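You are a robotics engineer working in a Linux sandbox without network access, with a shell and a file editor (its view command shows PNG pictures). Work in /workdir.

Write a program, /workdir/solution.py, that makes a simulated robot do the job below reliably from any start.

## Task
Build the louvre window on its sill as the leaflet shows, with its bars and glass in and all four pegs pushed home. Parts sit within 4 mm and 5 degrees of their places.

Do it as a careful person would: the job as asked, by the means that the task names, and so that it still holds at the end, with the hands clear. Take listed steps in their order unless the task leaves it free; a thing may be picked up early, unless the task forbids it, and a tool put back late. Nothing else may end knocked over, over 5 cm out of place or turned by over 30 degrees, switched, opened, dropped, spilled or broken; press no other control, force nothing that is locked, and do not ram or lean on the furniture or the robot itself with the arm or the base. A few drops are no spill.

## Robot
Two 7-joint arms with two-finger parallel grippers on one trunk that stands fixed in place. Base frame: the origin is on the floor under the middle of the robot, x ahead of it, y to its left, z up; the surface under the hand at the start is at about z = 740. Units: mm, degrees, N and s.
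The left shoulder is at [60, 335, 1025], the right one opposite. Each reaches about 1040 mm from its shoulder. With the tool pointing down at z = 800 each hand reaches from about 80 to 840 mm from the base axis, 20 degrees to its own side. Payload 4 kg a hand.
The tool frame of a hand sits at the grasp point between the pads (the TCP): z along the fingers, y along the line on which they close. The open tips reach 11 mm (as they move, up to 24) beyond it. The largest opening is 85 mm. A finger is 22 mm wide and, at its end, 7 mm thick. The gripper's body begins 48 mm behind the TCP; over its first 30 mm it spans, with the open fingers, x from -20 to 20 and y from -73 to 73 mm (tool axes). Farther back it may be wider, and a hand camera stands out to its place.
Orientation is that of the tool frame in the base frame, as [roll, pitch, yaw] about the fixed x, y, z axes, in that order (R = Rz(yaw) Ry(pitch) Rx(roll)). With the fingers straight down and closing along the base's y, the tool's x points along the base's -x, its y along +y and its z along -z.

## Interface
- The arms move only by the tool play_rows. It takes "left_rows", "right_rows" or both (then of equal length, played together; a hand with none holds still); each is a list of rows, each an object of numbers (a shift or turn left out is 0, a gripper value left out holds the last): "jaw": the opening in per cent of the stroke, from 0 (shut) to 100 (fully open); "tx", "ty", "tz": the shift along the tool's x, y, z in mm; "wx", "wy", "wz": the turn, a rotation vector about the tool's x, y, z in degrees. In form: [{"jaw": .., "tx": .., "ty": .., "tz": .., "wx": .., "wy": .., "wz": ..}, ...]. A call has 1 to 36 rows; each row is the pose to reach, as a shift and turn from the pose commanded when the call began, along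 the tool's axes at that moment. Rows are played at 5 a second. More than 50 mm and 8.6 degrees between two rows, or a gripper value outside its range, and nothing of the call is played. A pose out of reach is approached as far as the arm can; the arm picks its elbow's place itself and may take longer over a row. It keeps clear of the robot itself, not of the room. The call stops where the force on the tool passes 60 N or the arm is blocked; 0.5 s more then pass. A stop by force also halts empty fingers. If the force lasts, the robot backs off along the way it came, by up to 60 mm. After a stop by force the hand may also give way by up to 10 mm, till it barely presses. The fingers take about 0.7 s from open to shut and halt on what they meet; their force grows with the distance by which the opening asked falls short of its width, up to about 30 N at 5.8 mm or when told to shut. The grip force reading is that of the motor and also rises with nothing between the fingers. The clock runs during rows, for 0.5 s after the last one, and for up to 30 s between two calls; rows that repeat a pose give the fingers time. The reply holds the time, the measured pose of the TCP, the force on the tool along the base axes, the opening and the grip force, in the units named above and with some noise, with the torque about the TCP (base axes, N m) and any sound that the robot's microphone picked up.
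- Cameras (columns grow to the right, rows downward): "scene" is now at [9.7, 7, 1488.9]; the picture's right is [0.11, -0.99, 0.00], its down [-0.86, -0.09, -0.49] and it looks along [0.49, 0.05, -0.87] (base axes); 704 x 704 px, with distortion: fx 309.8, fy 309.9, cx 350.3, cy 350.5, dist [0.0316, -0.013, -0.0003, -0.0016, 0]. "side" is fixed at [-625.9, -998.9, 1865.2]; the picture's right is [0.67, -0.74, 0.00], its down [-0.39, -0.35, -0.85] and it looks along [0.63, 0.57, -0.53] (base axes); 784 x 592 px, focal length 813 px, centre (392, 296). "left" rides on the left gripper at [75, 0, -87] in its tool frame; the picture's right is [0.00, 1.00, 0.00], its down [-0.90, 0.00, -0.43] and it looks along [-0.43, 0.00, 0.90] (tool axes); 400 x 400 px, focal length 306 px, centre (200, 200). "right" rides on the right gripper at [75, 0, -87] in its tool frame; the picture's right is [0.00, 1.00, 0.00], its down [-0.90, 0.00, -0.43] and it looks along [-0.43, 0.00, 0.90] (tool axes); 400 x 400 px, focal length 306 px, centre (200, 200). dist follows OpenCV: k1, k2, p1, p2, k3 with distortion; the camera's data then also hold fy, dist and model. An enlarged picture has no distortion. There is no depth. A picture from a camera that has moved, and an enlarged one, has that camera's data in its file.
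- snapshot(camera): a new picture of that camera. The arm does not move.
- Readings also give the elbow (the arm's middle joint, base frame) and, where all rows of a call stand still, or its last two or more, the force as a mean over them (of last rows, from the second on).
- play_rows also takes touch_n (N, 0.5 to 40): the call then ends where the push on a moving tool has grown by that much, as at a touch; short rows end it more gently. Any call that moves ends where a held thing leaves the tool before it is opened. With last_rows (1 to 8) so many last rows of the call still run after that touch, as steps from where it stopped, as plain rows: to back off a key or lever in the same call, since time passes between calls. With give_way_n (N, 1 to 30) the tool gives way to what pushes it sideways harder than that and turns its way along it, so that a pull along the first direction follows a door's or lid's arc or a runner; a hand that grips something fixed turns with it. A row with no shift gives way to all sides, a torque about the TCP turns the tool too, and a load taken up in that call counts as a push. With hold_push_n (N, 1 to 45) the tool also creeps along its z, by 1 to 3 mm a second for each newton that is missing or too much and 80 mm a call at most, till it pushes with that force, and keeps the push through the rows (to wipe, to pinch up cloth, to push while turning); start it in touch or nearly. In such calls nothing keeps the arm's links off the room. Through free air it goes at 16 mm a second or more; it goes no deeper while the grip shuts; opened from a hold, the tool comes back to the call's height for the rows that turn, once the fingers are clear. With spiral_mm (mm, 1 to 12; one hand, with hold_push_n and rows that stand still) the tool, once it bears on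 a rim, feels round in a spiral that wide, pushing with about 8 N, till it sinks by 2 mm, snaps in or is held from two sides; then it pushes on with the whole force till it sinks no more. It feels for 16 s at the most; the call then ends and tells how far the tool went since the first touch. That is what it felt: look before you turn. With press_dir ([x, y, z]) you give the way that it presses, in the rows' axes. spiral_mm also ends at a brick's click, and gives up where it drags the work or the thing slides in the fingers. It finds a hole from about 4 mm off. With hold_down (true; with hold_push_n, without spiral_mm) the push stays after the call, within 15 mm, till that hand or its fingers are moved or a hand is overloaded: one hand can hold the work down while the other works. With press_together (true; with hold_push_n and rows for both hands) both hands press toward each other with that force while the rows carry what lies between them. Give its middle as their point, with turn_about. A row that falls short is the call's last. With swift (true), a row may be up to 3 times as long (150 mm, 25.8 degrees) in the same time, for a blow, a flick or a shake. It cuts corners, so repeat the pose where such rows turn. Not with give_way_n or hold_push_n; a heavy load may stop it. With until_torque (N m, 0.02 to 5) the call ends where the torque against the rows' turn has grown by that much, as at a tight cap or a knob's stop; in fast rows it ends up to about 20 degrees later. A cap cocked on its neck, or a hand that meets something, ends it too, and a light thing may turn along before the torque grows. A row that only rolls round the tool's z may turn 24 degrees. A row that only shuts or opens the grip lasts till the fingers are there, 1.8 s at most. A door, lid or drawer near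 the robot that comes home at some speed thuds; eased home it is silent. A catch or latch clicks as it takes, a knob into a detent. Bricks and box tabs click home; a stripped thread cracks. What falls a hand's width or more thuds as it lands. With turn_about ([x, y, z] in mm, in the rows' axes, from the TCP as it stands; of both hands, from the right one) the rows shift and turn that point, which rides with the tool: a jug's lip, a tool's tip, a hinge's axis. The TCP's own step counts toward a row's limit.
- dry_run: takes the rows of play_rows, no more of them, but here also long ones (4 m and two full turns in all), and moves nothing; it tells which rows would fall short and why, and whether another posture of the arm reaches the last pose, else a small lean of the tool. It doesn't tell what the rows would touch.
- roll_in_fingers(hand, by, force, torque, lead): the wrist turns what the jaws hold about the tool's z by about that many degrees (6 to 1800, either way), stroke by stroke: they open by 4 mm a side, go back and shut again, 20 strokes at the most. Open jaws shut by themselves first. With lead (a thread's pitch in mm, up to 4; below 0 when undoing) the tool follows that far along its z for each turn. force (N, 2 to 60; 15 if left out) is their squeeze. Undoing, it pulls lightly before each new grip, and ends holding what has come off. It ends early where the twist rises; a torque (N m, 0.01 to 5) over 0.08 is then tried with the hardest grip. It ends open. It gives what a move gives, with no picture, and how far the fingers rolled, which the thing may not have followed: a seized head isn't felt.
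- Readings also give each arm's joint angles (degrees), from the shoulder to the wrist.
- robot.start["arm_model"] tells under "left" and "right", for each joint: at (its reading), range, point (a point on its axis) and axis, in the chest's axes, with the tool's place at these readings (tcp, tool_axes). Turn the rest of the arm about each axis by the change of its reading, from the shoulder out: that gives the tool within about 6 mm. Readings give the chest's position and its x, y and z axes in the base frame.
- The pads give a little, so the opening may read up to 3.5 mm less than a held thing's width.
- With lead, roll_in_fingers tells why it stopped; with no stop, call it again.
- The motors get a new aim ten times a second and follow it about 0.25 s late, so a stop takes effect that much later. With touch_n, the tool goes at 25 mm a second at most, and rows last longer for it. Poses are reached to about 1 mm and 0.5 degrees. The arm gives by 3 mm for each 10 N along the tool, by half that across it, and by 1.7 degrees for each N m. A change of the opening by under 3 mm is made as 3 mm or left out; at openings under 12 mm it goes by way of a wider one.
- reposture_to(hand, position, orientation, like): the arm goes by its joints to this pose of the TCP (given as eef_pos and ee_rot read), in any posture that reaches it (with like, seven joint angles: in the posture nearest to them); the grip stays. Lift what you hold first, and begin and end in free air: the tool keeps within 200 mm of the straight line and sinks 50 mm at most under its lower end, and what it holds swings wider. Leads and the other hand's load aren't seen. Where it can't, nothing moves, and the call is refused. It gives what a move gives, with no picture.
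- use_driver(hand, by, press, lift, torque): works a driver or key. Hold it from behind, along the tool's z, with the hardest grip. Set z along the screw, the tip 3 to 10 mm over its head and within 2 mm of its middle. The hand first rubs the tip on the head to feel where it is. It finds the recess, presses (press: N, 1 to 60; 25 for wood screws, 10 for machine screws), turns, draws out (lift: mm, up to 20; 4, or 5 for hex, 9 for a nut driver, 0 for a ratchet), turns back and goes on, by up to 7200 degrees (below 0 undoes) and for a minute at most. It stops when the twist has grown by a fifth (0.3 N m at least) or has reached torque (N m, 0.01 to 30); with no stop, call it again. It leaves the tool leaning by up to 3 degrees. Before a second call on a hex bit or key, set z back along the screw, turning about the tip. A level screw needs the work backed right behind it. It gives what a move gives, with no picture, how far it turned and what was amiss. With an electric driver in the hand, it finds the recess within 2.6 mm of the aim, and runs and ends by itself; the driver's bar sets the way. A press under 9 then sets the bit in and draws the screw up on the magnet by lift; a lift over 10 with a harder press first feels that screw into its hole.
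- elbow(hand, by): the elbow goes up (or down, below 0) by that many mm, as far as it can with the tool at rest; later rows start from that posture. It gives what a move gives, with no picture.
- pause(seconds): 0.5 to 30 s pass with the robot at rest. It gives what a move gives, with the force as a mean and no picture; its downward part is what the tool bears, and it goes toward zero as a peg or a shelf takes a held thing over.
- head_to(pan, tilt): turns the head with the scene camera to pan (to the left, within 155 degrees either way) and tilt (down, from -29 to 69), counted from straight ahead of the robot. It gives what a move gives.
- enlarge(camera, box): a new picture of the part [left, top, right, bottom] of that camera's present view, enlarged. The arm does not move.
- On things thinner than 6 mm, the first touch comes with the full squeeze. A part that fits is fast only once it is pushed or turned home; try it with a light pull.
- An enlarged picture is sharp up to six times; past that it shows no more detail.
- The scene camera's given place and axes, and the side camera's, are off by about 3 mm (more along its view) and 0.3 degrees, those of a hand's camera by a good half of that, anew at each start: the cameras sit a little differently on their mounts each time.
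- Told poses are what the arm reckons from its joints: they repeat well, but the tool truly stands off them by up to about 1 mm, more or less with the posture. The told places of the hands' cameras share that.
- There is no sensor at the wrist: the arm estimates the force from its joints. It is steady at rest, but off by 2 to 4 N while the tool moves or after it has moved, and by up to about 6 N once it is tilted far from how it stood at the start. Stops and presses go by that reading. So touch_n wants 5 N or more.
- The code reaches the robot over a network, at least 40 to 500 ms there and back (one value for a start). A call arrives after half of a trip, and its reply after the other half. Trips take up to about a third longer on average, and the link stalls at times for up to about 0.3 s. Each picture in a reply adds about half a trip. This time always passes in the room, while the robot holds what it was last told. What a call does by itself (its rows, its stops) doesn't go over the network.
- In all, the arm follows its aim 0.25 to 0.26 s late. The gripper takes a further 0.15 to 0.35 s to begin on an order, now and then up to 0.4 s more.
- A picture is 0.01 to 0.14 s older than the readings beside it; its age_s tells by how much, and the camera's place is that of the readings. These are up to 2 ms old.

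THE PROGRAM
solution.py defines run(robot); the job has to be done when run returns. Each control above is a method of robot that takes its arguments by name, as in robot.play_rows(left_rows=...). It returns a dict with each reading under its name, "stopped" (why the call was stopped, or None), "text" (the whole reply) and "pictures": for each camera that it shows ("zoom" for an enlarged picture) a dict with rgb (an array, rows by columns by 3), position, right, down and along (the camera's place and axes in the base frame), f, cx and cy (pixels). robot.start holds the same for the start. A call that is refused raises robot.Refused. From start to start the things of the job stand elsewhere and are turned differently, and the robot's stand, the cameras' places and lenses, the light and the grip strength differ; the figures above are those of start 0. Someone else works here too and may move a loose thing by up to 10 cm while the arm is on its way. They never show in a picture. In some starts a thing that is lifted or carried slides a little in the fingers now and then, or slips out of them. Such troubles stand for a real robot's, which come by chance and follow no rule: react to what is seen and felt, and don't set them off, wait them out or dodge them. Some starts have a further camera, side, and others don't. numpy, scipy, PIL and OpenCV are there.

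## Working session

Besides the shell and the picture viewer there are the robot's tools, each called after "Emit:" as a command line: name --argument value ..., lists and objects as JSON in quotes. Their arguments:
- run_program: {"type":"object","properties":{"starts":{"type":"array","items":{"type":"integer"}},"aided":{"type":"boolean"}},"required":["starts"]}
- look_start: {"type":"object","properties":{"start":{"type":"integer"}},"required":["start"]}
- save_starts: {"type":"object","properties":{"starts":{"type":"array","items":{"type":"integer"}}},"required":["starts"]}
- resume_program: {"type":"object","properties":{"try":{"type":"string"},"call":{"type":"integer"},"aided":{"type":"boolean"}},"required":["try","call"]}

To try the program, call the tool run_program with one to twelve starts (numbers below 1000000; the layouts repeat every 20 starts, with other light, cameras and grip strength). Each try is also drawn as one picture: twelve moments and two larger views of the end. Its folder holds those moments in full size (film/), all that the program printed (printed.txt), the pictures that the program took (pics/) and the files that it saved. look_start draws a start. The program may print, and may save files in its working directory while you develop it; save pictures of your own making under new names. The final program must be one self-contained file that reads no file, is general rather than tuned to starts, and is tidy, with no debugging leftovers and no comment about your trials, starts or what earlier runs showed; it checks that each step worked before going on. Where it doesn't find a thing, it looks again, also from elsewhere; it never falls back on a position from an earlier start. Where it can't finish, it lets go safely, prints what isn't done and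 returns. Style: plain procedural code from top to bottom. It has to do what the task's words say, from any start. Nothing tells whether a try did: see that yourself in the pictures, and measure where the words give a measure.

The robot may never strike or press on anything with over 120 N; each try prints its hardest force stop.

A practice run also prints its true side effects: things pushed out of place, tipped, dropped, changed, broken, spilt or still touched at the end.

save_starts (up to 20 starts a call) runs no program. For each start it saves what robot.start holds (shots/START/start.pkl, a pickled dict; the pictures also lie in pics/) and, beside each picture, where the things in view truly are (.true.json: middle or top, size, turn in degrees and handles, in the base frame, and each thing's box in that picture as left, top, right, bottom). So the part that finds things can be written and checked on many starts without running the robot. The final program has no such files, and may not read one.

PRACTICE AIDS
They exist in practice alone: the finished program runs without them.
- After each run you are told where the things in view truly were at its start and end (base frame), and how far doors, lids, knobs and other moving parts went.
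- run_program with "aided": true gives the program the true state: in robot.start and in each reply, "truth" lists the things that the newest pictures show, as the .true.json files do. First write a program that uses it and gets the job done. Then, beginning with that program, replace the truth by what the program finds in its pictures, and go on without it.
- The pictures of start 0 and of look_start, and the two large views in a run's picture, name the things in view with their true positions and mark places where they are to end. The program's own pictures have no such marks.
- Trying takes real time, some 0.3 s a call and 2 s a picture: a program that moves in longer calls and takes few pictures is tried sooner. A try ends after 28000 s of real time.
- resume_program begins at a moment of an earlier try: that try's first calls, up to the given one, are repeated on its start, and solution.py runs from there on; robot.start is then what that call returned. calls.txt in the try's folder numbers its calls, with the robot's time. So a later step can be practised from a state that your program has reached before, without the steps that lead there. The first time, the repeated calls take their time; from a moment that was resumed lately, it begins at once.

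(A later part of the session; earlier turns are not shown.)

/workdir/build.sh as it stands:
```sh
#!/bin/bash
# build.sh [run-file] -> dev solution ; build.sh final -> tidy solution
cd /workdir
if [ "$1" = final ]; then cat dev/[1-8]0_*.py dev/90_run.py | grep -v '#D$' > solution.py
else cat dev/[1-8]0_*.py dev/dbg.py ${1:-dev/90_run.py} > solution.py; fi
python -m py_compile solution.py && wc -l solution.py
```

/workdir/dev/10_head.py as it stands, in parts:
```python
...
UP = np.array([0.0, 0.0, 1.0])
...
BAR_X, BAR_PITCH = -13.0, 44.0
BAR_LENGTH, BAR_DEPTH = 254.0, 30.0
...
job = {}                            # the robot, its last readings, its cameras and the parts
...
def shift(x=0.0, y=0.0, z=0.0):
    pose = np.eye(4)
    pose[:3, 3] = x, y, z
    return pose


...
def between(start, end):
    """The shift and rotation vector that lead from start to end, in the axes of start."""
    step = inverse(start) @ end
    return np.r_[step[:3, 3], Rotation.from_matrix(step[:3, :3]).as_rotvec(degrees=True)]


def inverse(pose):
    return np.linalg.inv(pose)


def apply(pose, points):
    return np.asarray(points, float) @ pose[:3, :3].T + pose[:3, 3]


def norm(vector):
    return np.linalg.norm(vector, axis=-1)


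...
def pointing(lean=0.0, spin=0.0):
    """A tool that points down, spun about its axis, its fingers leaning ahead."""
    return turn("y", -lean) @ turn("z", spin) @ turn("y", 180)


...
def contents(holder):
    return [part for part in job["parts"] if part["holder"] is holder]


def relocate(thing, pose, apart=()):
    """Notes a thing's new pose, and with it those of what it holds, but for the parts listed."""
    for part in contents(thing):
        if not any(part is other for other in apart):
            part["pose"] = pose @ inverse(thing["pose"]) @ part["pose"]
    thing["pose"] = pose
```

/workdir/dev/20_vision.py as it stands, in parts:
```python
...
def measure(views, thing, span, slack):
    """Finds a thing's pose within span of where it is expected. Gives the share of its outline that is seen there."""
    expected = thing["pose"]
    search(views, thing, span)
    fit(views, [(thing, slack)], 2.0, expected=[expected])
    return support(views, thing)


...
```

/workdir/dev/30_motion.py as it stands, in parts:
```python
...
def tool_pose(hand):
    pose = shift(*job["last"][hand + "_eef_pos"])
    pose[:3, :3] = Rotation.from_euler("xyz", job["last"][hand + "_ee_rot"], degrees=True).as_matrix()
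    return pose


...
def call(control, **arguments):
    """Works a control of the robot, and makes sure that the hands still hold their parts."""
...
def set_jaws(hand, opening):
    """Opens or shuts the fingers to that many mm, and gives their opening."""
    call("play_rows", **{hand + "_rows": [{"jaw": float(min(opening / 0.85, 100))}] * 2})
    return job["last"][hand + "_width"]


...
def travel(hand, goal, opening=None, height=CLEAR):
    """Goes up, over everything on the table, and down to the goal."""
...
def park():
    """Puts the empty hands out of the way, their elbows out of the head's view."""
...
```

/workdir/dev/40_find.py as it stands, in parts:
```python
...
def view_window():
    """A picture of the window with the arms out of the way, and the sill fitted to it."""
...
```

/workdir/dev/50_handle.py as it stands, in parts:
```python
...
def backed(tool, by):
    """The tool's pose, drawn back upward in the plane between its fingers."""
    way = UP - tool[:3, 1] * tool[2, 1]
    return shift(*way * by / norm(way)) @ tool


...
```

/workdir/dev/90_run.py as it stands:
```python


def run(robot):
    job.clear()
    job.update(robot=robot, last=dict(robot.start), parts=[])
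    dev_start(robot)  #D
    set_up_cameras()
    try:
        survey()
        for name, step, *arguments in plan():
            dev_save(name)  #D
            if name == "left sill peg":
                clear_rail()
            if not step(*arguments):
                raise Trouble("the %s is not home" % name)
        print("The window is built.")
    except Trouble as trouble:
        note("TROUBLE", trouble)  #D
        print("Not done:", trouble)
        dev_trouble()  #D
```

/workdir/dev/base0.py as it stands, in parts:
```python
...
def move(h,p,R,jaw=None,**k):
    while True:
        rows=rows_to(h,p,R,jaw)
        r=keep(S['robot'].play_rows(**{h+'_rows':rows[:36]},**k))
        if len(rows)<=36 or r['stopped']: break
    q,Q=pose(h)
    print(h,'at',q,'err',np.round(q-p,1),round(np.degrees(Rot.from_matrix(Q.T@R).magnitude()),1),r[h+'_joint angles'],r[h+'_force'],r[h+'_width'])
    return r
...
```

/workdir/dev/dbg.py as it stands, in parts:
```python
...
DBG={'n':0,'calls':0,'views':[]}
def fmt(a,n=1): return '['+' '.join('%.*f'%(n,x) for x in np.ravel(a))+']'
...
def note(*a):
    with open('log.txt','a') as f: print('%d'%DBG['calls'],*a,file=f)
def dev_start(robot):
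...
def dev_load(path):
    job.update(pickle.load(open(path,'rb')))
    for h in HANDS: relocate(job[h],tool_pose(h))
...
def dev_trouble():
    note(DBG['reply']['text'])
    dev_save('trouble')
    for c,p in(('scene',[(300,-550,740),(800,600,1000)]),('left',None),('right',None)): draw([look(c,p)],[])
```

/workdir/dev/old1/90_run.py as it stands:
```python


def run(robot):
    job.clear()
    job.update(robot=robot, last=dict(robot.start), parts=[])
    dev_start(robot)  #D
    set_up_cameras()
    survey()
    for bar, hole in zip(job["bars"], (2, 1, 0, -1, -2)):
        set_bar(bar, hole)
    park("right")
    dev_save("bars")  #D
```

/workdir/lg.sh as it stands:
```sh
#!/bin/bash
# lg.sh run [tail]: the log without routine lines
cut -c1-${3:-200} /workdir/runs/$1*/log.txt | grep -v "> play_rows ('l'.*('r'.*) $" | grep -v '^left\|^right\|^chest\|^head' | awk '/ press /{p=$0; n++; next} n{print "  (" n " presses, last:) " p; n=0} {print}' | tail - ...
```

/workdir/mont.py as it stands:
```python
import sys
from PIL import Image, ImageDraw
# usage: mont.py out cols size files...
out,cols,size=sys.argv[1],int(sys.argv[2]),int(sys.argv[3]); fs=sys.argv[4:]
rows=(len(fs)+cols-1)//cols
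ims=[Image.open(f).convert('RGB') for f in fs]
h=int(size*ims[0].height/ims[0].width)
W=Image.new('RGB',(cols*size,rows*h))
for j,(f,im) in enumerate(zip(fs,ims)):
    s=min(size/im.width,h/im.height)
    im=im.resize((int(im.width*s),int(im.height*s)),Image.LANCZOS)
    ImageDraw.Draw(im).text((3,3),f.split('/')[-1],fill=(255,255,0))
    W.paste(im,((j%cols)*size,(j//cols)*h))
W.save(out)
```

```bash
cd /workdir && ./lg.sh 023_start25 200 210 | sed -n '/SAVE head_rail/,$p'; for r in 23 25 27 28; do echo "== $r"; grep " press \|SAVE.*peg" runs/023_start$r/log.txt | python3 -c "
import sys,re
for l in sys.stdin:
    if 'SAVE' in l: print(); print(l.split()[3],end=': '); continue
    a=[[float(x) for x in g.split()] for g in re.findall(r'\[([^\]]*)\]',l)[:3]]
    print('%.0f/%.0f'%(a[0][3]-a[0][0],-a[2][3]),end=' ')
print()"; done
```

```text
349 ==== SAVE head_rail call 349
351 spot head rail [351] [327.9 45.9 772.1][0.00 -0.00 -0.85] [0.1 -0.9 -0.0 -0.0 -0.0 -0.0] 1.00
353 grip head rail [-0.2 -0.3 -0.6 -0.0 0.2 0.1] [42.7, 37.5, -5.1, 117.2, 6.9, 25.4, 38.0]
359 sight [358, 359] [-2.5 -0.2 -0.9 0.0 0.4 0.3] held [0.60 0.98] anchors [0.00 0.90 0.00 0.75 0.00 0.67] True ['[0.0 0.0 -0.0]', '[-0.5 0.2 0.7]']
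361 lined [-0.28 0.17 0.01] [-0.23 -0.03 -0.24] [29.0, 28.6, -4.8, 67.9, 2.2, 83.5, 56.8]
361 in [-0.29 0.30 34.01 -0.23 -0.03 -0.24] [-0.6 -1.5 -4.7]
362    > play_rows ('l', '[495.3 59.4 1030.7]', '[-1.7 -0.1 -0.9]', 58.1) stopped in row 14 (left hand): TOUCH
363 in [-0.22 0.90 14.71 -0.23 -0.23 -0.04] [-2.2 -0.1 -1.5]
364 in [-0.35 0.31 14.61 -0.33 -0.43 0.06] [-1.1 0.6 2.2]
365 in [0.26 0.30 14.91 -0.23 -0.43 -0.04] [-2.5 0.9 0.6]
366 in [-0.26 0.81 14.81 -0.33 -0.53 0.06] [0.3 -0.1 1.3]
367 in [-0.14 0.59 14.92 -0.13 -0.33 0.06] [-2.2 -0.6 1.2]
371 sight [370, 371] [1.7 0.2 0.3 0.1 -0.3 -0.2] held [1.00 0.98] anchors [0.00 0.87 0.00 0.76 0.00 0.73] True ['[0.0 0.0 0.0]', '[-0.6 -0.1 0.9]']
374 lined [-0.83 0.66 0.44] [0.53 -0.30 0.36] [28.6, 28.5, -5.9, 68.0, 3.2, 83.6, 55.8]
374 in [-1.00 0.36 34.44 0.53 -0.30 0.36] [-1.3 -1.3 -4.3]
375    > play_rows ('l', '[495.6 60.1 1031.0]', '[-2.2 0.0 -1.4]', 58.1) stopped in row 14 (left hand): TOUCH
376 in [-0.31 -0.10 14.83 0.23 -0.40 0.16] [-2.2 0.2 -2.1]
377 in [-0.52 0.60 14.73 0.23 -0.50 0.26] [-2.8 0.8 0.6]
378 in [-0.82 0.19 14.53 0.33 -0.50 0.06] [0.5 0.0 -0.3]
379 in [-0.32 -0.41 14.63 0.33 -0.50 0.16] [-1.8 -0.5 2.0]
380 in [-0.23 0.16 12.43 0.63 -0.60 0.16] [-0.2 -0.6 1.5]
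384 sight [383, 384] [0.7 0.2 -0.1 0.3 -2.0 0.0] held [1.00 0.98] anchors [0.00 0.88 0.00 0.74 0.00 0.71] True ['[0.0 -0.0 0.0]', '[-0.7 -0.2 1.2]']
387 lined [-0.05 -0.38 -0.07] [0.01 0.15 -0.18] [25.8, 28.3, -7.8, 68.6, 1.6, 82.7, 57.4]
387 in [0.03 -0.39 33.93 0.01 0.15 -0.18] [-1.0 0.4 -3.8]
388    > play_rows ('l', '[496.2 60.9 1030.2]', '[-1.2 -1.0 -1.6]', 58.1) stopped in row 14 (left hand): TOUCH
389 in [0.32 0.02 14.43 -0.09 0.05 0.03] [-0.7 -0.9 -2.5]
390 in [0.31 -0.11 14.03 0.21 -0.05 0.03] [-2.5 -0.2 0.9]
391 in [0.31 -0.00 13.93 0.11 -0.05 0.03] [-1.9 -0.5 0.9]
392 in [0.30 0.07 13.63 0.41 -0.15 0.03] [-2.9 -0.7 -0.4]
393 in [0.42 -0.09 8.63 0.01 0.05 0.03] [-0.2 -0.7 -3.3]
397 sight [396, 397] [0.2 0.0 0.5 0.1 -1.1 0.1] held [1.00 0.98] anchors [0.00 0.87 0.00 0.76 0.00 0.73] True ['[0.0 0.0 -0.0]', '[-0.6 -0.3 0.8]']
398 lined [-0.09 -0.24 0.05] [0.14 0.35 -0.11] [24.4, 28.2, -9.1, 68.9, 1.2, 82.3, 57.6]
398 in [0.11 -0.31 34.05 0.14 0.35 -0.11] [-1.5 -0.7 -3.7]
399    > play_rows ('l', '[496.3 61.0 1016.7]', '[-1.3 0.8 -1.1]', 58.1) stopped in row 21 (left hand): TOUCH
400 in [0.28 -0.20 0.05 0.04 0.05 -0.09] [-1.3 0.9 -1.6]
400 in [0.28 -0.20 0.05 0.04 0.05 -0.09] [-1.3 0.9 -1.6]
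404 spot sill [404] [528.5 60.8 780.0][-0.00 -0.00 -0.17] [0.0 0.0 0.0 0.0 -0.0 -0.0] 0.91
404 inspect head rail 404 [0.8 -0.1 -0.3 -0.1 -0.1 -0.0] 1.00
404 ==== SAVE left_head_peg call 404
406 spot peg block [406] [642.7 -353.4 777.0][0.00 -0.00 -16.66] [-0.0 -0.0 -0.0 0.0 -0.0 -0.3] 0.99
408 grip peg [-0.5 -0.1 -0.6 0.1 0.0 0.0] [-1.9, 43.8, -7.7, 100.7, 25.0, 24.6, 138.3]
409 aside [0.0 0.0 0.0] roll 0
410 STRAIN right [0.0 13.4 0.0]
413 backed [11.6 0.5 -3.3] [0.3 -1.3 -1.1] [7.6, 27.1, -12.2, 75.4, 5.5, 78.0, 70.7] [250.1, 310.1, 1400.1]
416 sight [415, 416] [-0.0 0.9 -1.1 -0.1 0.1 -0.0] held [1.00 0.00] anchors [0.93 0.50] True ['[-0.0 0.1 -0.2]', '[0.1 0.0 0.1]']
417 lined [-0.57 0.04 -0.13] [0.09 -0.04 0.13] [65.9, 41.0, 4.5, 53.6, 9.8, 79.3, 116.0]
417 in [-35.57 -0.08 -0.17 0.09 -0.04 0.13] [1.5 -0.1 0.8]
418 in [-23.63 0.55 0.72 0.09 0.26 0.13] [0.7 -0.4 -0.2]
  (23 presses, last:) 443 press [1.0 0.4 2.9 49.7 0.3 0.4] [-14.2 -1.8 -6.5 27.2 -8.5 1.9] [30.3 0.5 6.4 -37.1 -3.0 1.5] [-178.0, -0.1, -89.9] [-179.7, 17.5, -179.0]
444 eased [1.0 0.7 1.7 47.8 0.6 -0.2] [1.0 -0.2 0.6 -2.1 -0.4 -0.3]
448 reposture right [26.3, 15.5, 55.3, 69.5, -13.1, 101.4, 175.6] [169.0, -285.1, 1429.1]
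449     -> [-28.7, 13.8, -23.8, 67.2, 5.6, 100.2, 156.5] [143.0, -382.0, 1434.2] [450.4 -410.0 1180.3][180.00 -0.10 150.10]
450 spot sill [450] [528.5 60.7 780.0][-0.00 -0.00 -0.17] [-0.1 -0.1 0.0 0.0 -0.0 -0.0] 0.92
450 inspect peg 450 [-0.2 0.0 0.0 0.0 0.0 0.0] 1.00
450 ==== SAVE right_head_peg call 450
452 spot peg block [452] [642.8 -352.9 777.0][0.00 -0.00 -16.77] [-0.0 0.5 -0.0 0.0 -0.0 -0.1] 0.95
454 grip peg [-0.2 -0.0 -0.4 -0.3 -0.1 0.2] [-3.2, 45.6, -15.3, 98.3, 35.6, 28.3, 126.3]
455 aside [0.0 0.0 0.0] roll 0
459 backed [12.0 0.0 -2.8] [-1.4 -1.9 0.1] [30.6, 41.9, -13.5, 50.6, 1.3, 81.6, 49.9] [302.9, 192.1, 1339.1]
462 sight [461, 462] [-0.7 0.6 -1.4 -0.1 0.0 -0.2] held [0.97 0.00] anchors [0.93 1.00] True ['[0.1 -0.6 0.0]', '[-0.0 -0.6 0.1]']
465 lined [0.97 -0.37 0.52] [-0.23 -0.04 0.21] [10.8, 13.3, -40.7, 102.3, 22.7, 60.0, 120.0]
465 in [-34.03 -0.55 0.49 -0.23 -0.04 0.21] [2.2 0.3 -1.2]
466    > play_rows ('r', '[406.2 -78.8 1017.5]', '[0.2 -0.5 -2.2]', 14.3) stopped in row 10 (right hand): TOUCH
467 in [-21.85 -0.11 0.34 -0.23 0.06 0.21] [0.5 -0.6 -2.2]
  (23 presses, last:) 492 press [0.0 1.3 2.7 49.4 1.2 0.4] [-20.5 -8.8 -6.6 26.9 -6.8 3.8] [32.9 3.6 7.2 -39.8 -2.4 6.3] [-177.8, -10.5, -89.5] [179.9, 16.5, 179.8]
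493 eased [0.2 1.1 2.0 47.4 1.3 -0.3] [0.6 1.2 1.1 -3.6 0.3 0.4]
498 spot sill [498] [528.5 60.8 780.0][-0.00 -0.00 -0.17] [0.0 0.1 0.0 -0.0 -0.0 0.0] 0.93
498 inspect peg 498 [-40.2 -0.1 0.0 0.0 -0.0 -0.0] 0.46
498 ASTRAY right head peg the peg is not in its place
498 ==== SAVE astray498 call 498
== 23

left_sill_peg: 0/-0 2/-0 4/2 4/5 4/9 5/10 7/10 9/14 10/18 13/18 17/19 21/18 28/19 31/20 35/20 39/19 43/18 47/18 47/22 47/24 48/29 48/30 48/30 
right_sill_peg: 0/-0 2/-0 4/3 5/7 6/9 8/9 9/14 11/15 15/16 20/15 25/15 29/15 33/14 38/14 42/14 46/15 46/22 46/26 47/28 47/30 47/33 47/37 
== 25

left_sill_peg: 0/-0 2/0 4/2 4/7 5/9 5/10 7/10 10/12 10/17 10/19 13/20 17/19 22/18 26/19 31/19 35/19 39/19 43/18 47/21 48/26 48/30 48/31 48/31 
right_sill_peg: 0/-0 2/-1 5/3 6/6 8/8 10/11 11/14 13/14 17/15 25/15 29/14 34/15 38/14 41/15 46/14 48/16 48/20 48/22 48/26 49/31 49/34 49/37 
left_head_peg: 0/-0 2/0 4/3 5/8 8/7 10/11 12/12 16/12 21/14 26/13 29/13 33/12 37/12 41/12 46/12 48/15 48/19 48/22 48/24 48/27 48/31 49/34 49/37 
right_head_peg: 0/-0 2/0 4/4 5/9 6/11 10/13 11/17 11/19 17/20 20/22 25/22 28/21 32/22 38/19 41/21 45/20 48/22 48/28 48/32 49/37 49/39 49/39 49/40 
== 27

left_sill_peg: 0/-0 0/2 0/5 1/6 4/7 7/8 12/9 15/8 20/8 24/8 28/9 32/8 40/4 42/7 44/9 45/12 45/15 45/17 46/19 46/21 55/16 
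== 28

left_sill_peg: 0/-0 2/2 4/1 4/7 5/10 7/9 10/11 10/15 10/18 13/18 17/20 22/21 27/19 31/20 34/19 40/20 43/17 47/19 48/25 48/28 47/29 47/30 47/31 
right_sill_peg: 0/-0 3/0 5/5 7/8 9/9 10/11 12/14 16/13 22/15 27/13 31/13 36/15 39/14 44/14 46/16 46/23 46/23 46/28 47/29 47/34 47/37 
```

```bash
cd /workdir && sed -n '/178 SHORT/,/205 TROUBLE/p' runs/023_start27/log.txt | grep -v "> play_rows ('l'.*('r'.*) $" | cut -c1-190; python mont.py /tmp/a.png 3 500 runs/023_start27/ov0{170,171,206,208}.jpg $(ls runs/023_start25/ov*.jpg | tail -2); ls runs/023_start25/ov*.jpg | tail -5
```

```text
178 SHORT right [-4.1 -1.8 1.2 -0.2 0.7 0.3] [41.0, 63.4, -44.0, 72.0, 66.5, 63.5, 78.9]
179 press [0.0 0.0 0.0 0.0 0.0 0.0] [0.0 0.0 0.0 0.0 0.0 0.0] [0.0 0.0 0.0 0.0 0.0 0.0] [179.9, -0.2, -90.9] [179.7, 19.2, 178.0]
180 press [0.0 0.0 0.1 0.0 0.0 0.0] [0.0 0.0 -0.1 2.2 -0.0 -0.0] [-0.1 0.2 0.1 -2.4 0.3 0.1] [179.9, -0.2, -90.9] [179.7, 19.1, 178.1]
181 press [-0.1 0.0 0.1 0.1 0.1 -0.1] [0.1 0.0 -0.1 4.3 -0.2 0.1] [0.0 -0.1 0.1 -4.9 -0.6 0.3] [179.9, -0.2, -90.9] [179.7, 19.0, 178.2]
182 press [-0.1 0.0 0.1 0.9 0.8 -0.4] [0.3 0.0 -0.2 5.9 -1.1 0.5] [0.1 0.1 0.1 -6.5 0.1 0.7] [179.9, -0.2, -90.9] [179.7, 18.9, 178.3]
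183 press [-0.1 0.0 0.1 4.0 1.4 0.1] [0.4 0.0 -0.2 5.8 -2.1 0.3] [-0.2 0.1 0.0 -7.4 1.4 -0.4] [179.9, -0.2, -90.9] [179.6, 18.8, 178.4]
184 press [0.9 0.0 0.5 8.1 1.8 0.4] [-0.4 0.0 -0.7 5.9 -3.2 -0.1] [0.7 0.3 1.2 -7.9 2.4 -0.2] [179.9, -0.2, -90.9] [179.8, 18.9, 178.6]
185 press [-0.6 0.3 0.1 11.6 1.7 0.0] [-0.3 -0.2 -0.3 6.5 -3.8 0.1] [1.6 -0.2 0.5 -8.6 2.9 -0.2] [179.9, -0.2, -90.9] [179.8, 18.9, 178.8]
186 press [0.3 0.4 0.7 15.3 1.2 0.3] [-0.3 -0.5 -0.9 7.0 -4.0 -0.3] [1.7 0.5 0.2 -8.3 3.2 0.3] [179.9, -0.2, -91.0] [179.7, 18.9, 178.8]
187 press [0.3 -0.8 -0.7 20.3 0.6 -0.3] [-0.7 0.6 0.2 6.2 -3.8 0.2] [2.0 0.5 0.4 -7.9 2.8 0.3] [179.9, -0.2, -90.9] [179.8, 18.9, 178.8]
188 press [-0.8 0.5 0.3 23.7 0.6 -0.2] [-0.1 -0.2 -0.4 7.0 -4.0 0.3] [0.7 0.8 1.7 -8.4 3.9 0.4] [179.9, -0.2, -90.9] [179.7, 18.9, 178.8]
189 press [-0.1 0.7 0.2 27.4 0.4 -0.3] [0.4 -0.6 -0.2 7.5 -3.9 0.6] [0.5 0.4 1.0 -9.1 3.9 -0.4] [179.9, -0.2, -90.9] [179.7, 18.9, 178.7]
190 press [0.8 -0.4 0.4 32.9 0.6 0.2] [-0.3 0.3 -0.4 6.2 -4.2 0.2] [0.5 0.4 -0.4 -8.0 3.6 -0.4] [179.9, -0.2, -90.9] [179.7, 18.9, 178.7]
191 press [-0.4 -0.1 0.1 39.4 -0.2 0.8] [-0.3 0.2 -0.3 3.9 -3.6 -0.6] [0.7 0.0 0.2 -4.5 4.4 0.7] [179.9, -0.2, -90.9] [179.6, 19.2, 178.4]
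192 press [-0.5 0.0 0.2 41.3 0.2 -0.1] [0.4 0.2 -0.4 6.2 -3.8 0.0] [0.6 0.1 0.1 -6.8 3.0 0.4] [179.9, -0.2, -90.9] [179.7, 18.9, 178.5]
193 press [0.7 0.2 0.1 44.7 0.6 -0.3] [-0.1 -0.0 -0.4 7.0 -4.4 0.3] [1.7 -0.4 0.0 -8.6 2.1 0.8] [179.9, -0.2, -90.9] [179.7, 18.9, 178.5]
194 press [1.2 -0.2 0.2 46.0 0.7 -0.7] [-1.6 0.2 -0.6 9.9 -5.1 1.0] [3.7 -0.4 0.4 -12.1 3.1 0.2] [-179.9, -0.2, -91.0] [179.6, 18.5, 178.6]
195 press [1.3 -0.3 0.3 46.5 0.9 -0.8] [-3.5 0.4 -0.7 12.4 -5.8 1.5] [7.1 -0.7 -0.8 -14.9 2.7 0.8] [-179.7, -0.2, -91.0] [179.6, 18.3, 178.7]
196 press [1.3 -0.3 0.3 46.6 1.3 -0.9] [-5.5 0.5 -1.0 14.9 -6.8 2.1] [11.0 -1.9 -2.1 -16.8 3.2 0.0] [-179.4, -0.3, -91.0] [179.6, 18.0, 178.9]
197 press [1.3 -0.3 0.4 46.8 1.4 -0.8] [-7.4 0.5 -1.5 16.9 -7.7 2.5] [14.3 -2.1 -3.2 -19.3 3.1 0.6] [-179.2, -0.3, -91.0] [179.6, 17.8, 179.0]
198 press [1.2 -0.3 0.4 47.5 1.5 -0.5] [-9.3 0.4 -2.2 18.6 -8.7 2.6] [17.6 -2.1 -3.1 -21.0 4.0 -0.5] [-178.9, -0.3, -91.0] [179.6, 17.7, 179.1]
199 press [-0.1 -0.3 0.9 54.8 1.3 1.9] [-9.8 0.3 -3.4 14.3 -9.3 0.4] [18.0 -1.8 -2.5 -15.6 6.6 0.1] [-178.9, -0.3, -91.0] [179.5, 18.3, 178.9]
200 eased [0.0 -0.3 0.6 54.6 1.7 1.4] [1.6 0.1 -0.5 -1.4 1.0 -0.5]
202 SHORT right [-3.2 -0.6 1.4 0.1 -0.3 -0.0] [39.3, 65.9, -43.1, 64.0, 65.0, 64.5, 87.0]
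204    > play_rows ('r', '[470.1 171.6 801.4]', '[-7.2 0.8 -10.1]', 4.0) stopped in row 5 (right hand): the arm was blocked
205 SHORT right [270.1 517.6 372.6 0.5 -19.8 -29.8] [40.6, 64.3, -45.8, 63.6, 64.2, 73.1, 89.1]
205 TROUBLE the right arm did not get where it was sent
runs/023_start25/ov0452.jpg
runs/023_start25/ov0461.jpg
runs/023_start25/ov0462.jpg
runs/023_start25/ov0498.jpg
runs/023_start25/ov0501.jpg
```

View /tmp/a.png

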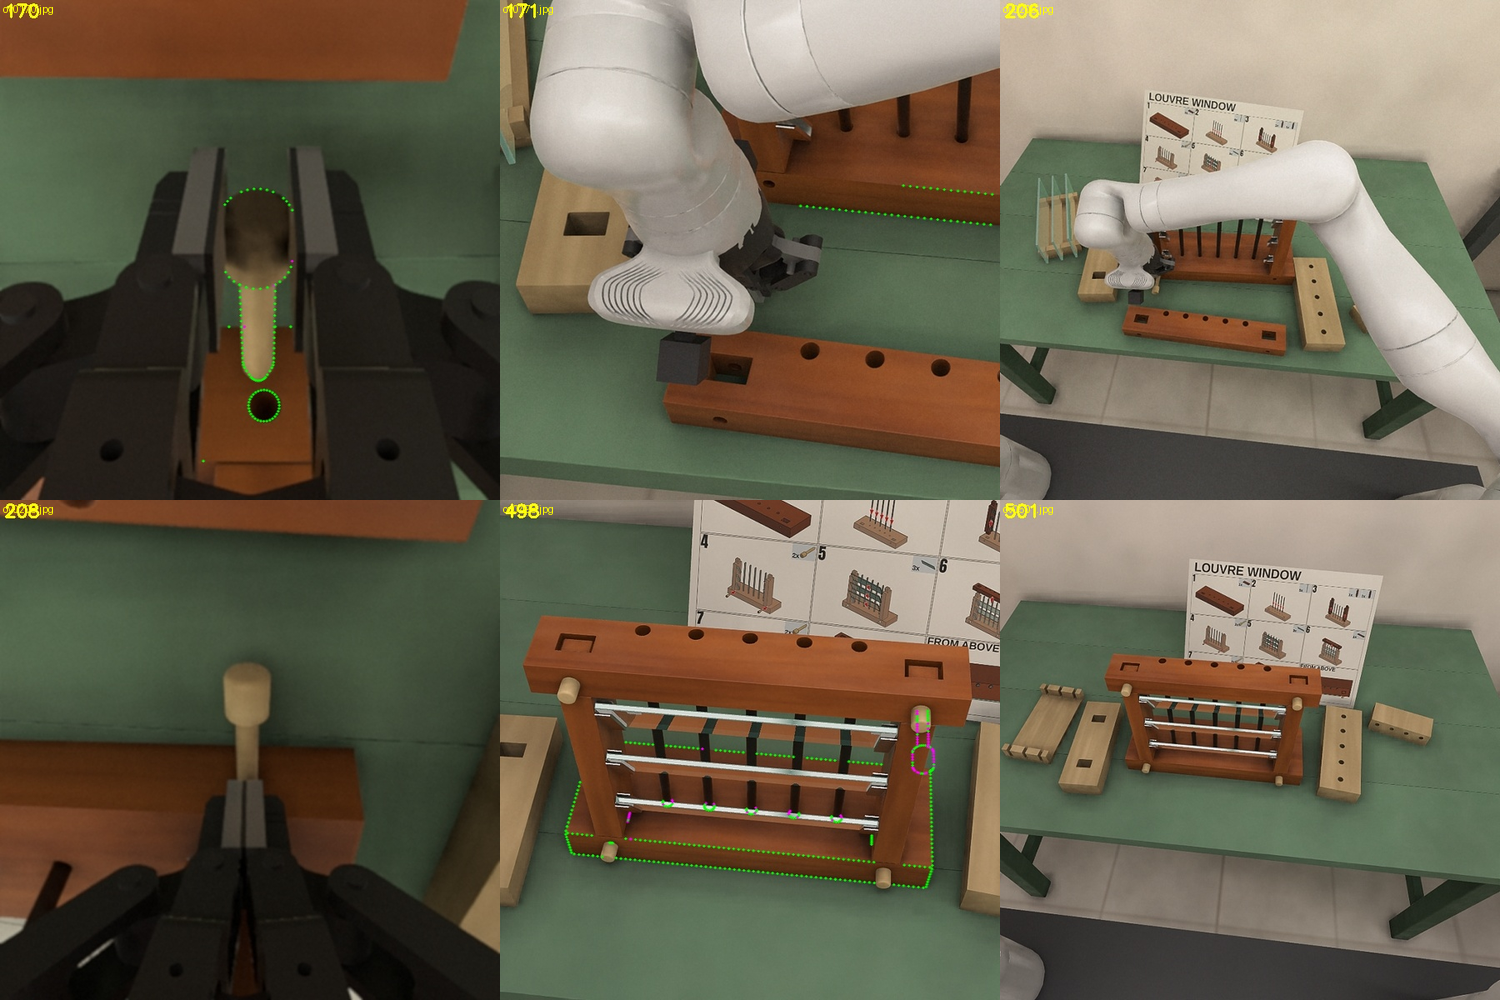

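```bash
cd /workdir && cat > dev/t13.py <<'EOF'
def leans2(tag):
    views=view_window(); sill=job['sill']; out=[]
    for k,b in zip((2,1,0,-1,-2),job['bars']):
        relocate(b,sill['pose']@shift(BAR_X,k*BAR_PITCH,-BAR_DEPTH))
        s=measure(views,b,(0,0,0,1.7,1.7,0),(.3,.3,.1,2,2,0))
        out.append('%-16s'%(fmt(apply(inverse(sill['pose'])@b['pose'],(0,0,254))[:2]-(BAR_X,k*BAR_PITCH))+'%.1f'%s))
    note('LEANS %-8s'%tag,*out)
def exact(hand,goal,stride=4.):
    move(hand,goal,stride=stride)
    for _ in range(2):
        miss=goal[:3,3]-tool_pose(hand)[:3,3]
        if norm(miss)>0.7: move(hand,shift(*miss)@tool_pose(hand))
def jaws(hand,ws): call('play_rows',**{hand+'_rows':[{'jaw':w/0.85} for w in ws]})
def regrip(variant):
    sill=job['sill']; hand='right'
    for k,b in zip((2,1,0,-1,-2),job['bars']):
        up=sill['pose']@shift(BAR_X,k*BAR_PITCH,-BAR_DEPTH+BAR_LENGTH-12)@pointing(22)
        at=shift(*apply(b['pose'],(0,0,BAR_LENGTH-12))-up[:3,3])@up
        travel(hand,backed(at,45),24,height=1040); move(hand,at,stride=10.)
        set_jaws(hand,0); exact(hand,up)
        if variant=='two': jaws(hand,[13.5]*8)
        if variant=='ramp': jaws(hand,list(np.linspace(6,16,16))+[16]*3)
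        w=job['last'][hand+'_width']; set_jaws(hand,26)
        note('rel',variant,w,fmt(between(up,tool_pose(hand))))
        move(hand,backed(tool_pose(hand),45),stride=15.)
def loose():
    sill=job['sill']
    for k,b in zip((2,1,0,-1,-2),job['bars']):
        top=apply(sill['pose'],(BAR_X,k*BAR_PITCH,BAR_LENGTH-BAR_DEPTH)); lean=apply(b['pose'],(0,0,BAR_LENGTH))-top
        if norm(lean)<2.5: continue
        hand,low=('left',-45) if top[1]>0 else ('right',-135)
        if contents(job[hand]): continue
        spin=(np.degrees(np.arctan2(lean[1],lean[0]))-90-low)%180+low
        up=shift(*top+10*UP)@pointing(0,spin); at=shift(*lean*(1,1,0))@up
        if DBG.get('hand')not in(None,hand): park()
        DBG['hand']=hand
        travel(hand,backed(at,25),20,height=1060); move(hand,at,stride=8.)
        set_jaws(hand,13.5); w=job['last'][hand+'_width']; exact(hand,up,1.); call('pause',seconds=1.0)
        set_jaws(hand,24); note('loose',hand,'%.0f'%spin,w,fmt(between(up,tool_pose(hand))))
        move(hand,backed(tool_pose(hand),45),stride=15.)
    DBG['hand']=None
def run(robot):
    job.clear(); job.update(robot=robot,last=dict(robot.start),parts=[]); dev_start(robot)
    dev_load('/workdir/runs/023_start25/job_left_jamb.pkl')
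    try:
        leans2('start')
        for v in('loose','direct','loose','two','ramp','direct','loose'):
            loose() if v=='loose' else regrip(v)
            leans2(v)
    except Trouble as trouble:
        note("TROUBLE", trouble); print("Not done:", trouble); dev_trouble()
EOF
./build.sh dev/t13.py
```

```text
1201 solution.py
```

Emit:
resume_program --try "023_start25" --call 148

```text
start 25: the program ran to its end; ended at 796 s after 236 calls; force stops 0; side effects: none; picture: runs/024_start25/film.png
truly, at the start (base frame, mm): window sill middle [527.0, 60.0, 760.0], turned -91.0 degrees; left jamb middle [446.0, 320.0, 885.0], turned -88.0 degrees; right jamb middle [566.0, 337.0, 885.0], turned -88.0 degrees; burglar bar middle [465.0, -203.0, 875.0], turned -97.0 degrees; burglar bar middle [508.0, -202.0, 875.0], turned -97.0 degrees; burglar bar middle [549.0, -212.0, 875.0], turned -97.0 degrees; burglar bar middle [592.0, -212.0, 875.0], turned -97.0 degrees; burglar bar middle [632.0, -222.0, 875.0], turned -97.0 degrees; glass blade middle [566.0, 496.0, 788.0], turned -5.0 degrees; glass blade middle [563.0, 460.0, 788.0], turned -5.0 degrees; glass blade middle [560.0, 424.0, 788.0], turned -5.0 degrees; head rail middle [373.0, 46.0, 756.0], turned -90.0 degrees; frame peg middle [644.0, -307.0, 763.0], turned -106.0 degrees; frame peg middle [636.0, -337.0, 763.0], turned -106.0 degrees; frame peg middle [627.0, -368.0, 763.0], turned -106.0 degrees; frame peg middle [618.0, -399.0, 763.0], turned -106.0 degrees
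truly, at the end (base frame, mm): window sill middle [527.0, 60.0, 760.0], turned -91.0 degrees; left jamb middle [446.0, 320.0, 885.0], turned -88.0 degrees; right jamb middle [566.0, 337.0, 885.0], turned -88.0 degrees; burglar bar middle [514.0, 148.0, 877.0], turned -79.0 degrees; burglar bar middle [514.0, 104.0, 877.0], turned -82.0 degrees; burglar bar middle [513.0, 60.0, 877.0], turned -81.0 degrees; burglar bar middle [513.0, 16.0, 877.0], turned -82.0 degrees; burglar bar middle [513.0, -27.0, 877.0], turned -82.0 degrees; glass blade middle [566.0, 496.0, 788.0], turned -5.0 degrees; glass blade middle [563.0, 460.0, 788.0], turned -5.0 degrees; glass blade middle [560.0, 424.0, 788.0], turned -5.0 degrees; head rail middle [373.0, 46.0, 756.0], turned -90.0 degrees; frame peg middle [644.0, -307.0, 763.0], turned -106.0 degrees; frame peg middle [636.0, -337.0, 763.0], turned -106.0 degrees; frame peg middle [627.0, -368.0, 763.0], turned -106.0 degrees; frame peg middle [618.0, -399.0, 763.0], turned -106.0 degrees
```

```bash
cd /workdir; grep "LEANS\|rel \|loose" runs/024_start25/log.txt | cut -c1-260; cat dev/t13.py
```

```text
1 LEANS start    [-5.3 -0.8]1.0   [3.6 -4.5]1.0    [6.3 6.5]1.0     [-0.0 -5.9]1.0   [3.0 3.9]1.0    
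9 loose left 98 13.6 [0.5 -0.3 -0.4 0.4 0.4 0.1]
16 loose left 38 13.6 [-0.0 -0.4 0.0 0.0 -0.4 0.3]
23 loose left 135 13.6 [0.2 -0.0 0.2 0.2 0.3 -0.0]
31 loose left -1 13.6 [-0.4 0.2 0.0 0.1 0.1 0.2]
40 loose right -38 13.6 [0.2 -0.1 0.2 -0.1 0.3 -0.3]
43 LEANS loose    [0.5 0.4]1.0     [-0.1 0.8]1.0    [0.9 0.7]1.0     [-0.0 0.9]1.0    [6.9 6.6]1.0    
48 rel direct 10.1 [-0.0 -0.6 0.1 -0.1 -0.2 -0.1]
54 rel direct 10.1 [0.0 0.4 -0.1 0.1 -0.2 -0.0]
60 rel direct 10.1 [0.1 0.4 0.2 -0.1 0.2 0.0]
66 rel direct 10.1 [-0.6 -0.1 0.2 0.0 0.1 0.0]
74 rel direct 9.4 [0.1 -0.5 -0.8 -0.2 -0.3 -0.0]
77 LEANS direct   [-0.1 0.5]1.0    [-1.9 6.1]1.0    [-0.1 5.3]1.0    [0.5 0.4]1.0     [6.8 -4.4]1.0   
85 loose left 17 13.6 [-0.0 -0.3 -0.8 -0.2 -0.0 0.4]
92 loose left 1 13.6 [-0.2 -0.1 -0.1 -0.2 -0.3 -0.0]
102 loose right -124 13.6 [-0.1 0.4 0.1 -0.2 0.3 -0.3]
105 LEANS loose    [-0.1 0.5]1.0    [4.8 6.5]1.0     [-0.2 0.1]1.0    [0.4 0.4]1.0     [1.2 -0.4]1.0   
111 rel two 13.3 [-0.3 0.1 0.2 0.3 0.3 0.2]
119 rel two 13.3 [-0.0 0.0 -0.4 -0.4 0.1 0.3]
126 rel two 13.3 [-0.2 -0.3 -0.0 -0.0 -0.3 0.2]
134 rel two 13.3 [0.4 -0.4 0.7 0.2 -0.4 0.0]
141 rel two 13.3 [0.1 -0.1 -0.3 -0.0 -0.0 0.1]
144 LEANS two      [-0.2 0.4]1.0    [0.2 0.5]1.0     [-1.9 -5.5]1.0   [0.4 0.4]1.0     [0.6 0.6]1.0    
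150 rel ramp 16.4 [-0.7 0.3 -0.8 -0.0 -0.1 -0.1]
159 rel ramp 16.4 [-0.4 -0.0 -0.6 -0.0 0.2 -0.1]
166 rel ramp 16.8 [0.1 -0.2 0.2 0.7 0.1 -0.2]
173 rel ramp 16.4 [0.4 -0.0 -0.2 -0.1 -0.0 0.0]
182 rel ramp 16.1 [0.7 -0.0 -0.1 -0.0 0.1 0.1]
185 LEANS ramp     [4.2 -2.3]1.0    [-6.2 0.6]1.0    [0.2 0.3]1.0     [0.4 0.1]1.0     [5.4 0.0]1.0    
190 rel direct 10.1 [0.2 0.4 0.5 0.4 0.4 -0.1]
197 rel direct 10.1 [-0.6 0.2 -0.5 -0.1 -0.3 0.1]
203 rel direct 10.1 [-0.1 0.5 0.1 0.1 0.1 -0.1]
209 rel direct 10.1 [-0.7 -0.3 0.1 -0.0 -0.0 0.2]
216 rel direct 10.1 [0.2 0.3 -0.3 0.0 -0.2 -0.2]
219 LEANS direct   [-0.1 0.4]1.0    [0.4 0.8]1.0     [-0.3 0.3]1.0    [0.6 6.8]1.0     [7.0 6.7]1.0    
225 loose left -5 13.6 [-0.3 -0.2 0.0 0.1 0.1 0.1]
233 loose right -47 13.3 [-0.5 0.3 -0.2 -0.1 0.1 -0.4]
236 LEANS loose    [-0.1 0.4]1.0    [0.3 0.8]1.0     [-0.2 0.3]1.0    [0.4 1.4]1.0     [1.8 2.6]1.0    
def leans2(tag):
    views=view_window(); sill=job['sill']; out=[]
    for k,b in zip((2,1,0,-1,-2),job['bars']):
        relocate(b,sill['pose']@shift(BAR_X,k*BAR_PITCH,-BAR_DEPTH))
        s=measure(views,b,(0,0,0,1.7,1.7,0),(.3,.3,.1,2,2,0))
        out.append('%-16s'%(fmt(apply(inverse(sill['pose'])@b['pose'],(0,0,254))[:2]-(BAR_X,k*BAR_PITCH))+'%.1f'%s))
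    note('LEANS %-8s'%tag,*out)
def exact(hand,goal,stride=4.):
    move(hand,goal,stride=stride)
    for _ in range(2):
        miss=goal[:3,3]-tool_pose(hand)[:3,3]
        if norm(miss)>0.7: move(hand,shift(*miss)@tool_pose(hand))
def jaws(hand,ws): call('play_rows',**{hand+'_rows':[{'jaw':w/0.85} for w in ws]})
def regrip(variant):
    sill=job['sill']; hand='right'
    for k,b in zip((2,1,0,-1,-2),job['bars']):
        up=sill['pose']@shift(BAR_X,k*BAR_PITCH,-BAR_DEPTH+BAR_LENGTH-12)@pointing(22)
        at=shift(*apply(b['pose'],(0,0,BAR_LENGTH-12))-up[:3,3])@up
        travel(hand,backed(at,45),24,height=1040); move(hand,at,stride=10.)
        set_jaws(hand,0); exact(hand,up)
        if variant=='two': jaws(hand,[13.5]*8)
        if variant=='ramp': jaws(hand,list(np.linspace(6,16,16))+[16]*3)
        w=job['last'][hand+'_width']; set_jaws(hand,26)
        note('rel',variant,w,fmt(between(up,tool_pose(hand))))
        move(hand,backed(tool_pose(hand),45),stride=15.)
def loose():
    sill=job['sill']
    for k,b in zip((2,1,0,-1,-2),job['bars']):
        top=apply(sill['pose'],(BAR_X,k*BAR_PITCH,BAR_LENGTH-BAR_DEPTH)); lean=apply(b['pose'],(0,0,BAR_LENGTH))-top
        if norm(lean)<2.5: continue
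        hand,low=('left',-45) if top[1]>0 else ('right',-135)
        if contents(job[hand]): continue
        spin=(np.degrees(np.arctan2(lean[1],lean[0]))-90-low)%180+low
        up=shift(*top+10*UP)@pointing(0,spin); at=shift(*lean*(1,1,0))@up
        if DBG.get('hand')not in(None,hand): park()
        DBG['hand']=hand
        travel(hand,backed(at,25),20,height=1060); move(hand,at,stride=8.)
        set_jaws(hand,13.5); w=job['last'][hand+'_width']; exact(hand,up,1.); call('pause',seconds=1.0)
        set_jaws(hand,24); note('loose',hand,'%.0f'%spin,w,fmt(between(up,tool_pose(hand))))
        move(hand,backed(tool_pose(hand),45),stride=15.)
    DBG['hand']=None
def run(robot):
    job.clear(); job.update(robot=robot,last=dict(robot.start),parts=[]); dev_start(robot)
    dev_load('/workdir/runs/023_start25/job_left_jamb.pkl')
    try:
        leans2('start')
        for v in('loose','direct','loose','two','ramp','direct','loose'):
            loose() if v=='loose' else regrip(v)
            leans2(v)
    except Trouble as trouble:
        note("TROUBLE", trouble); print("Not done:", trouble); dev_trouble()
```

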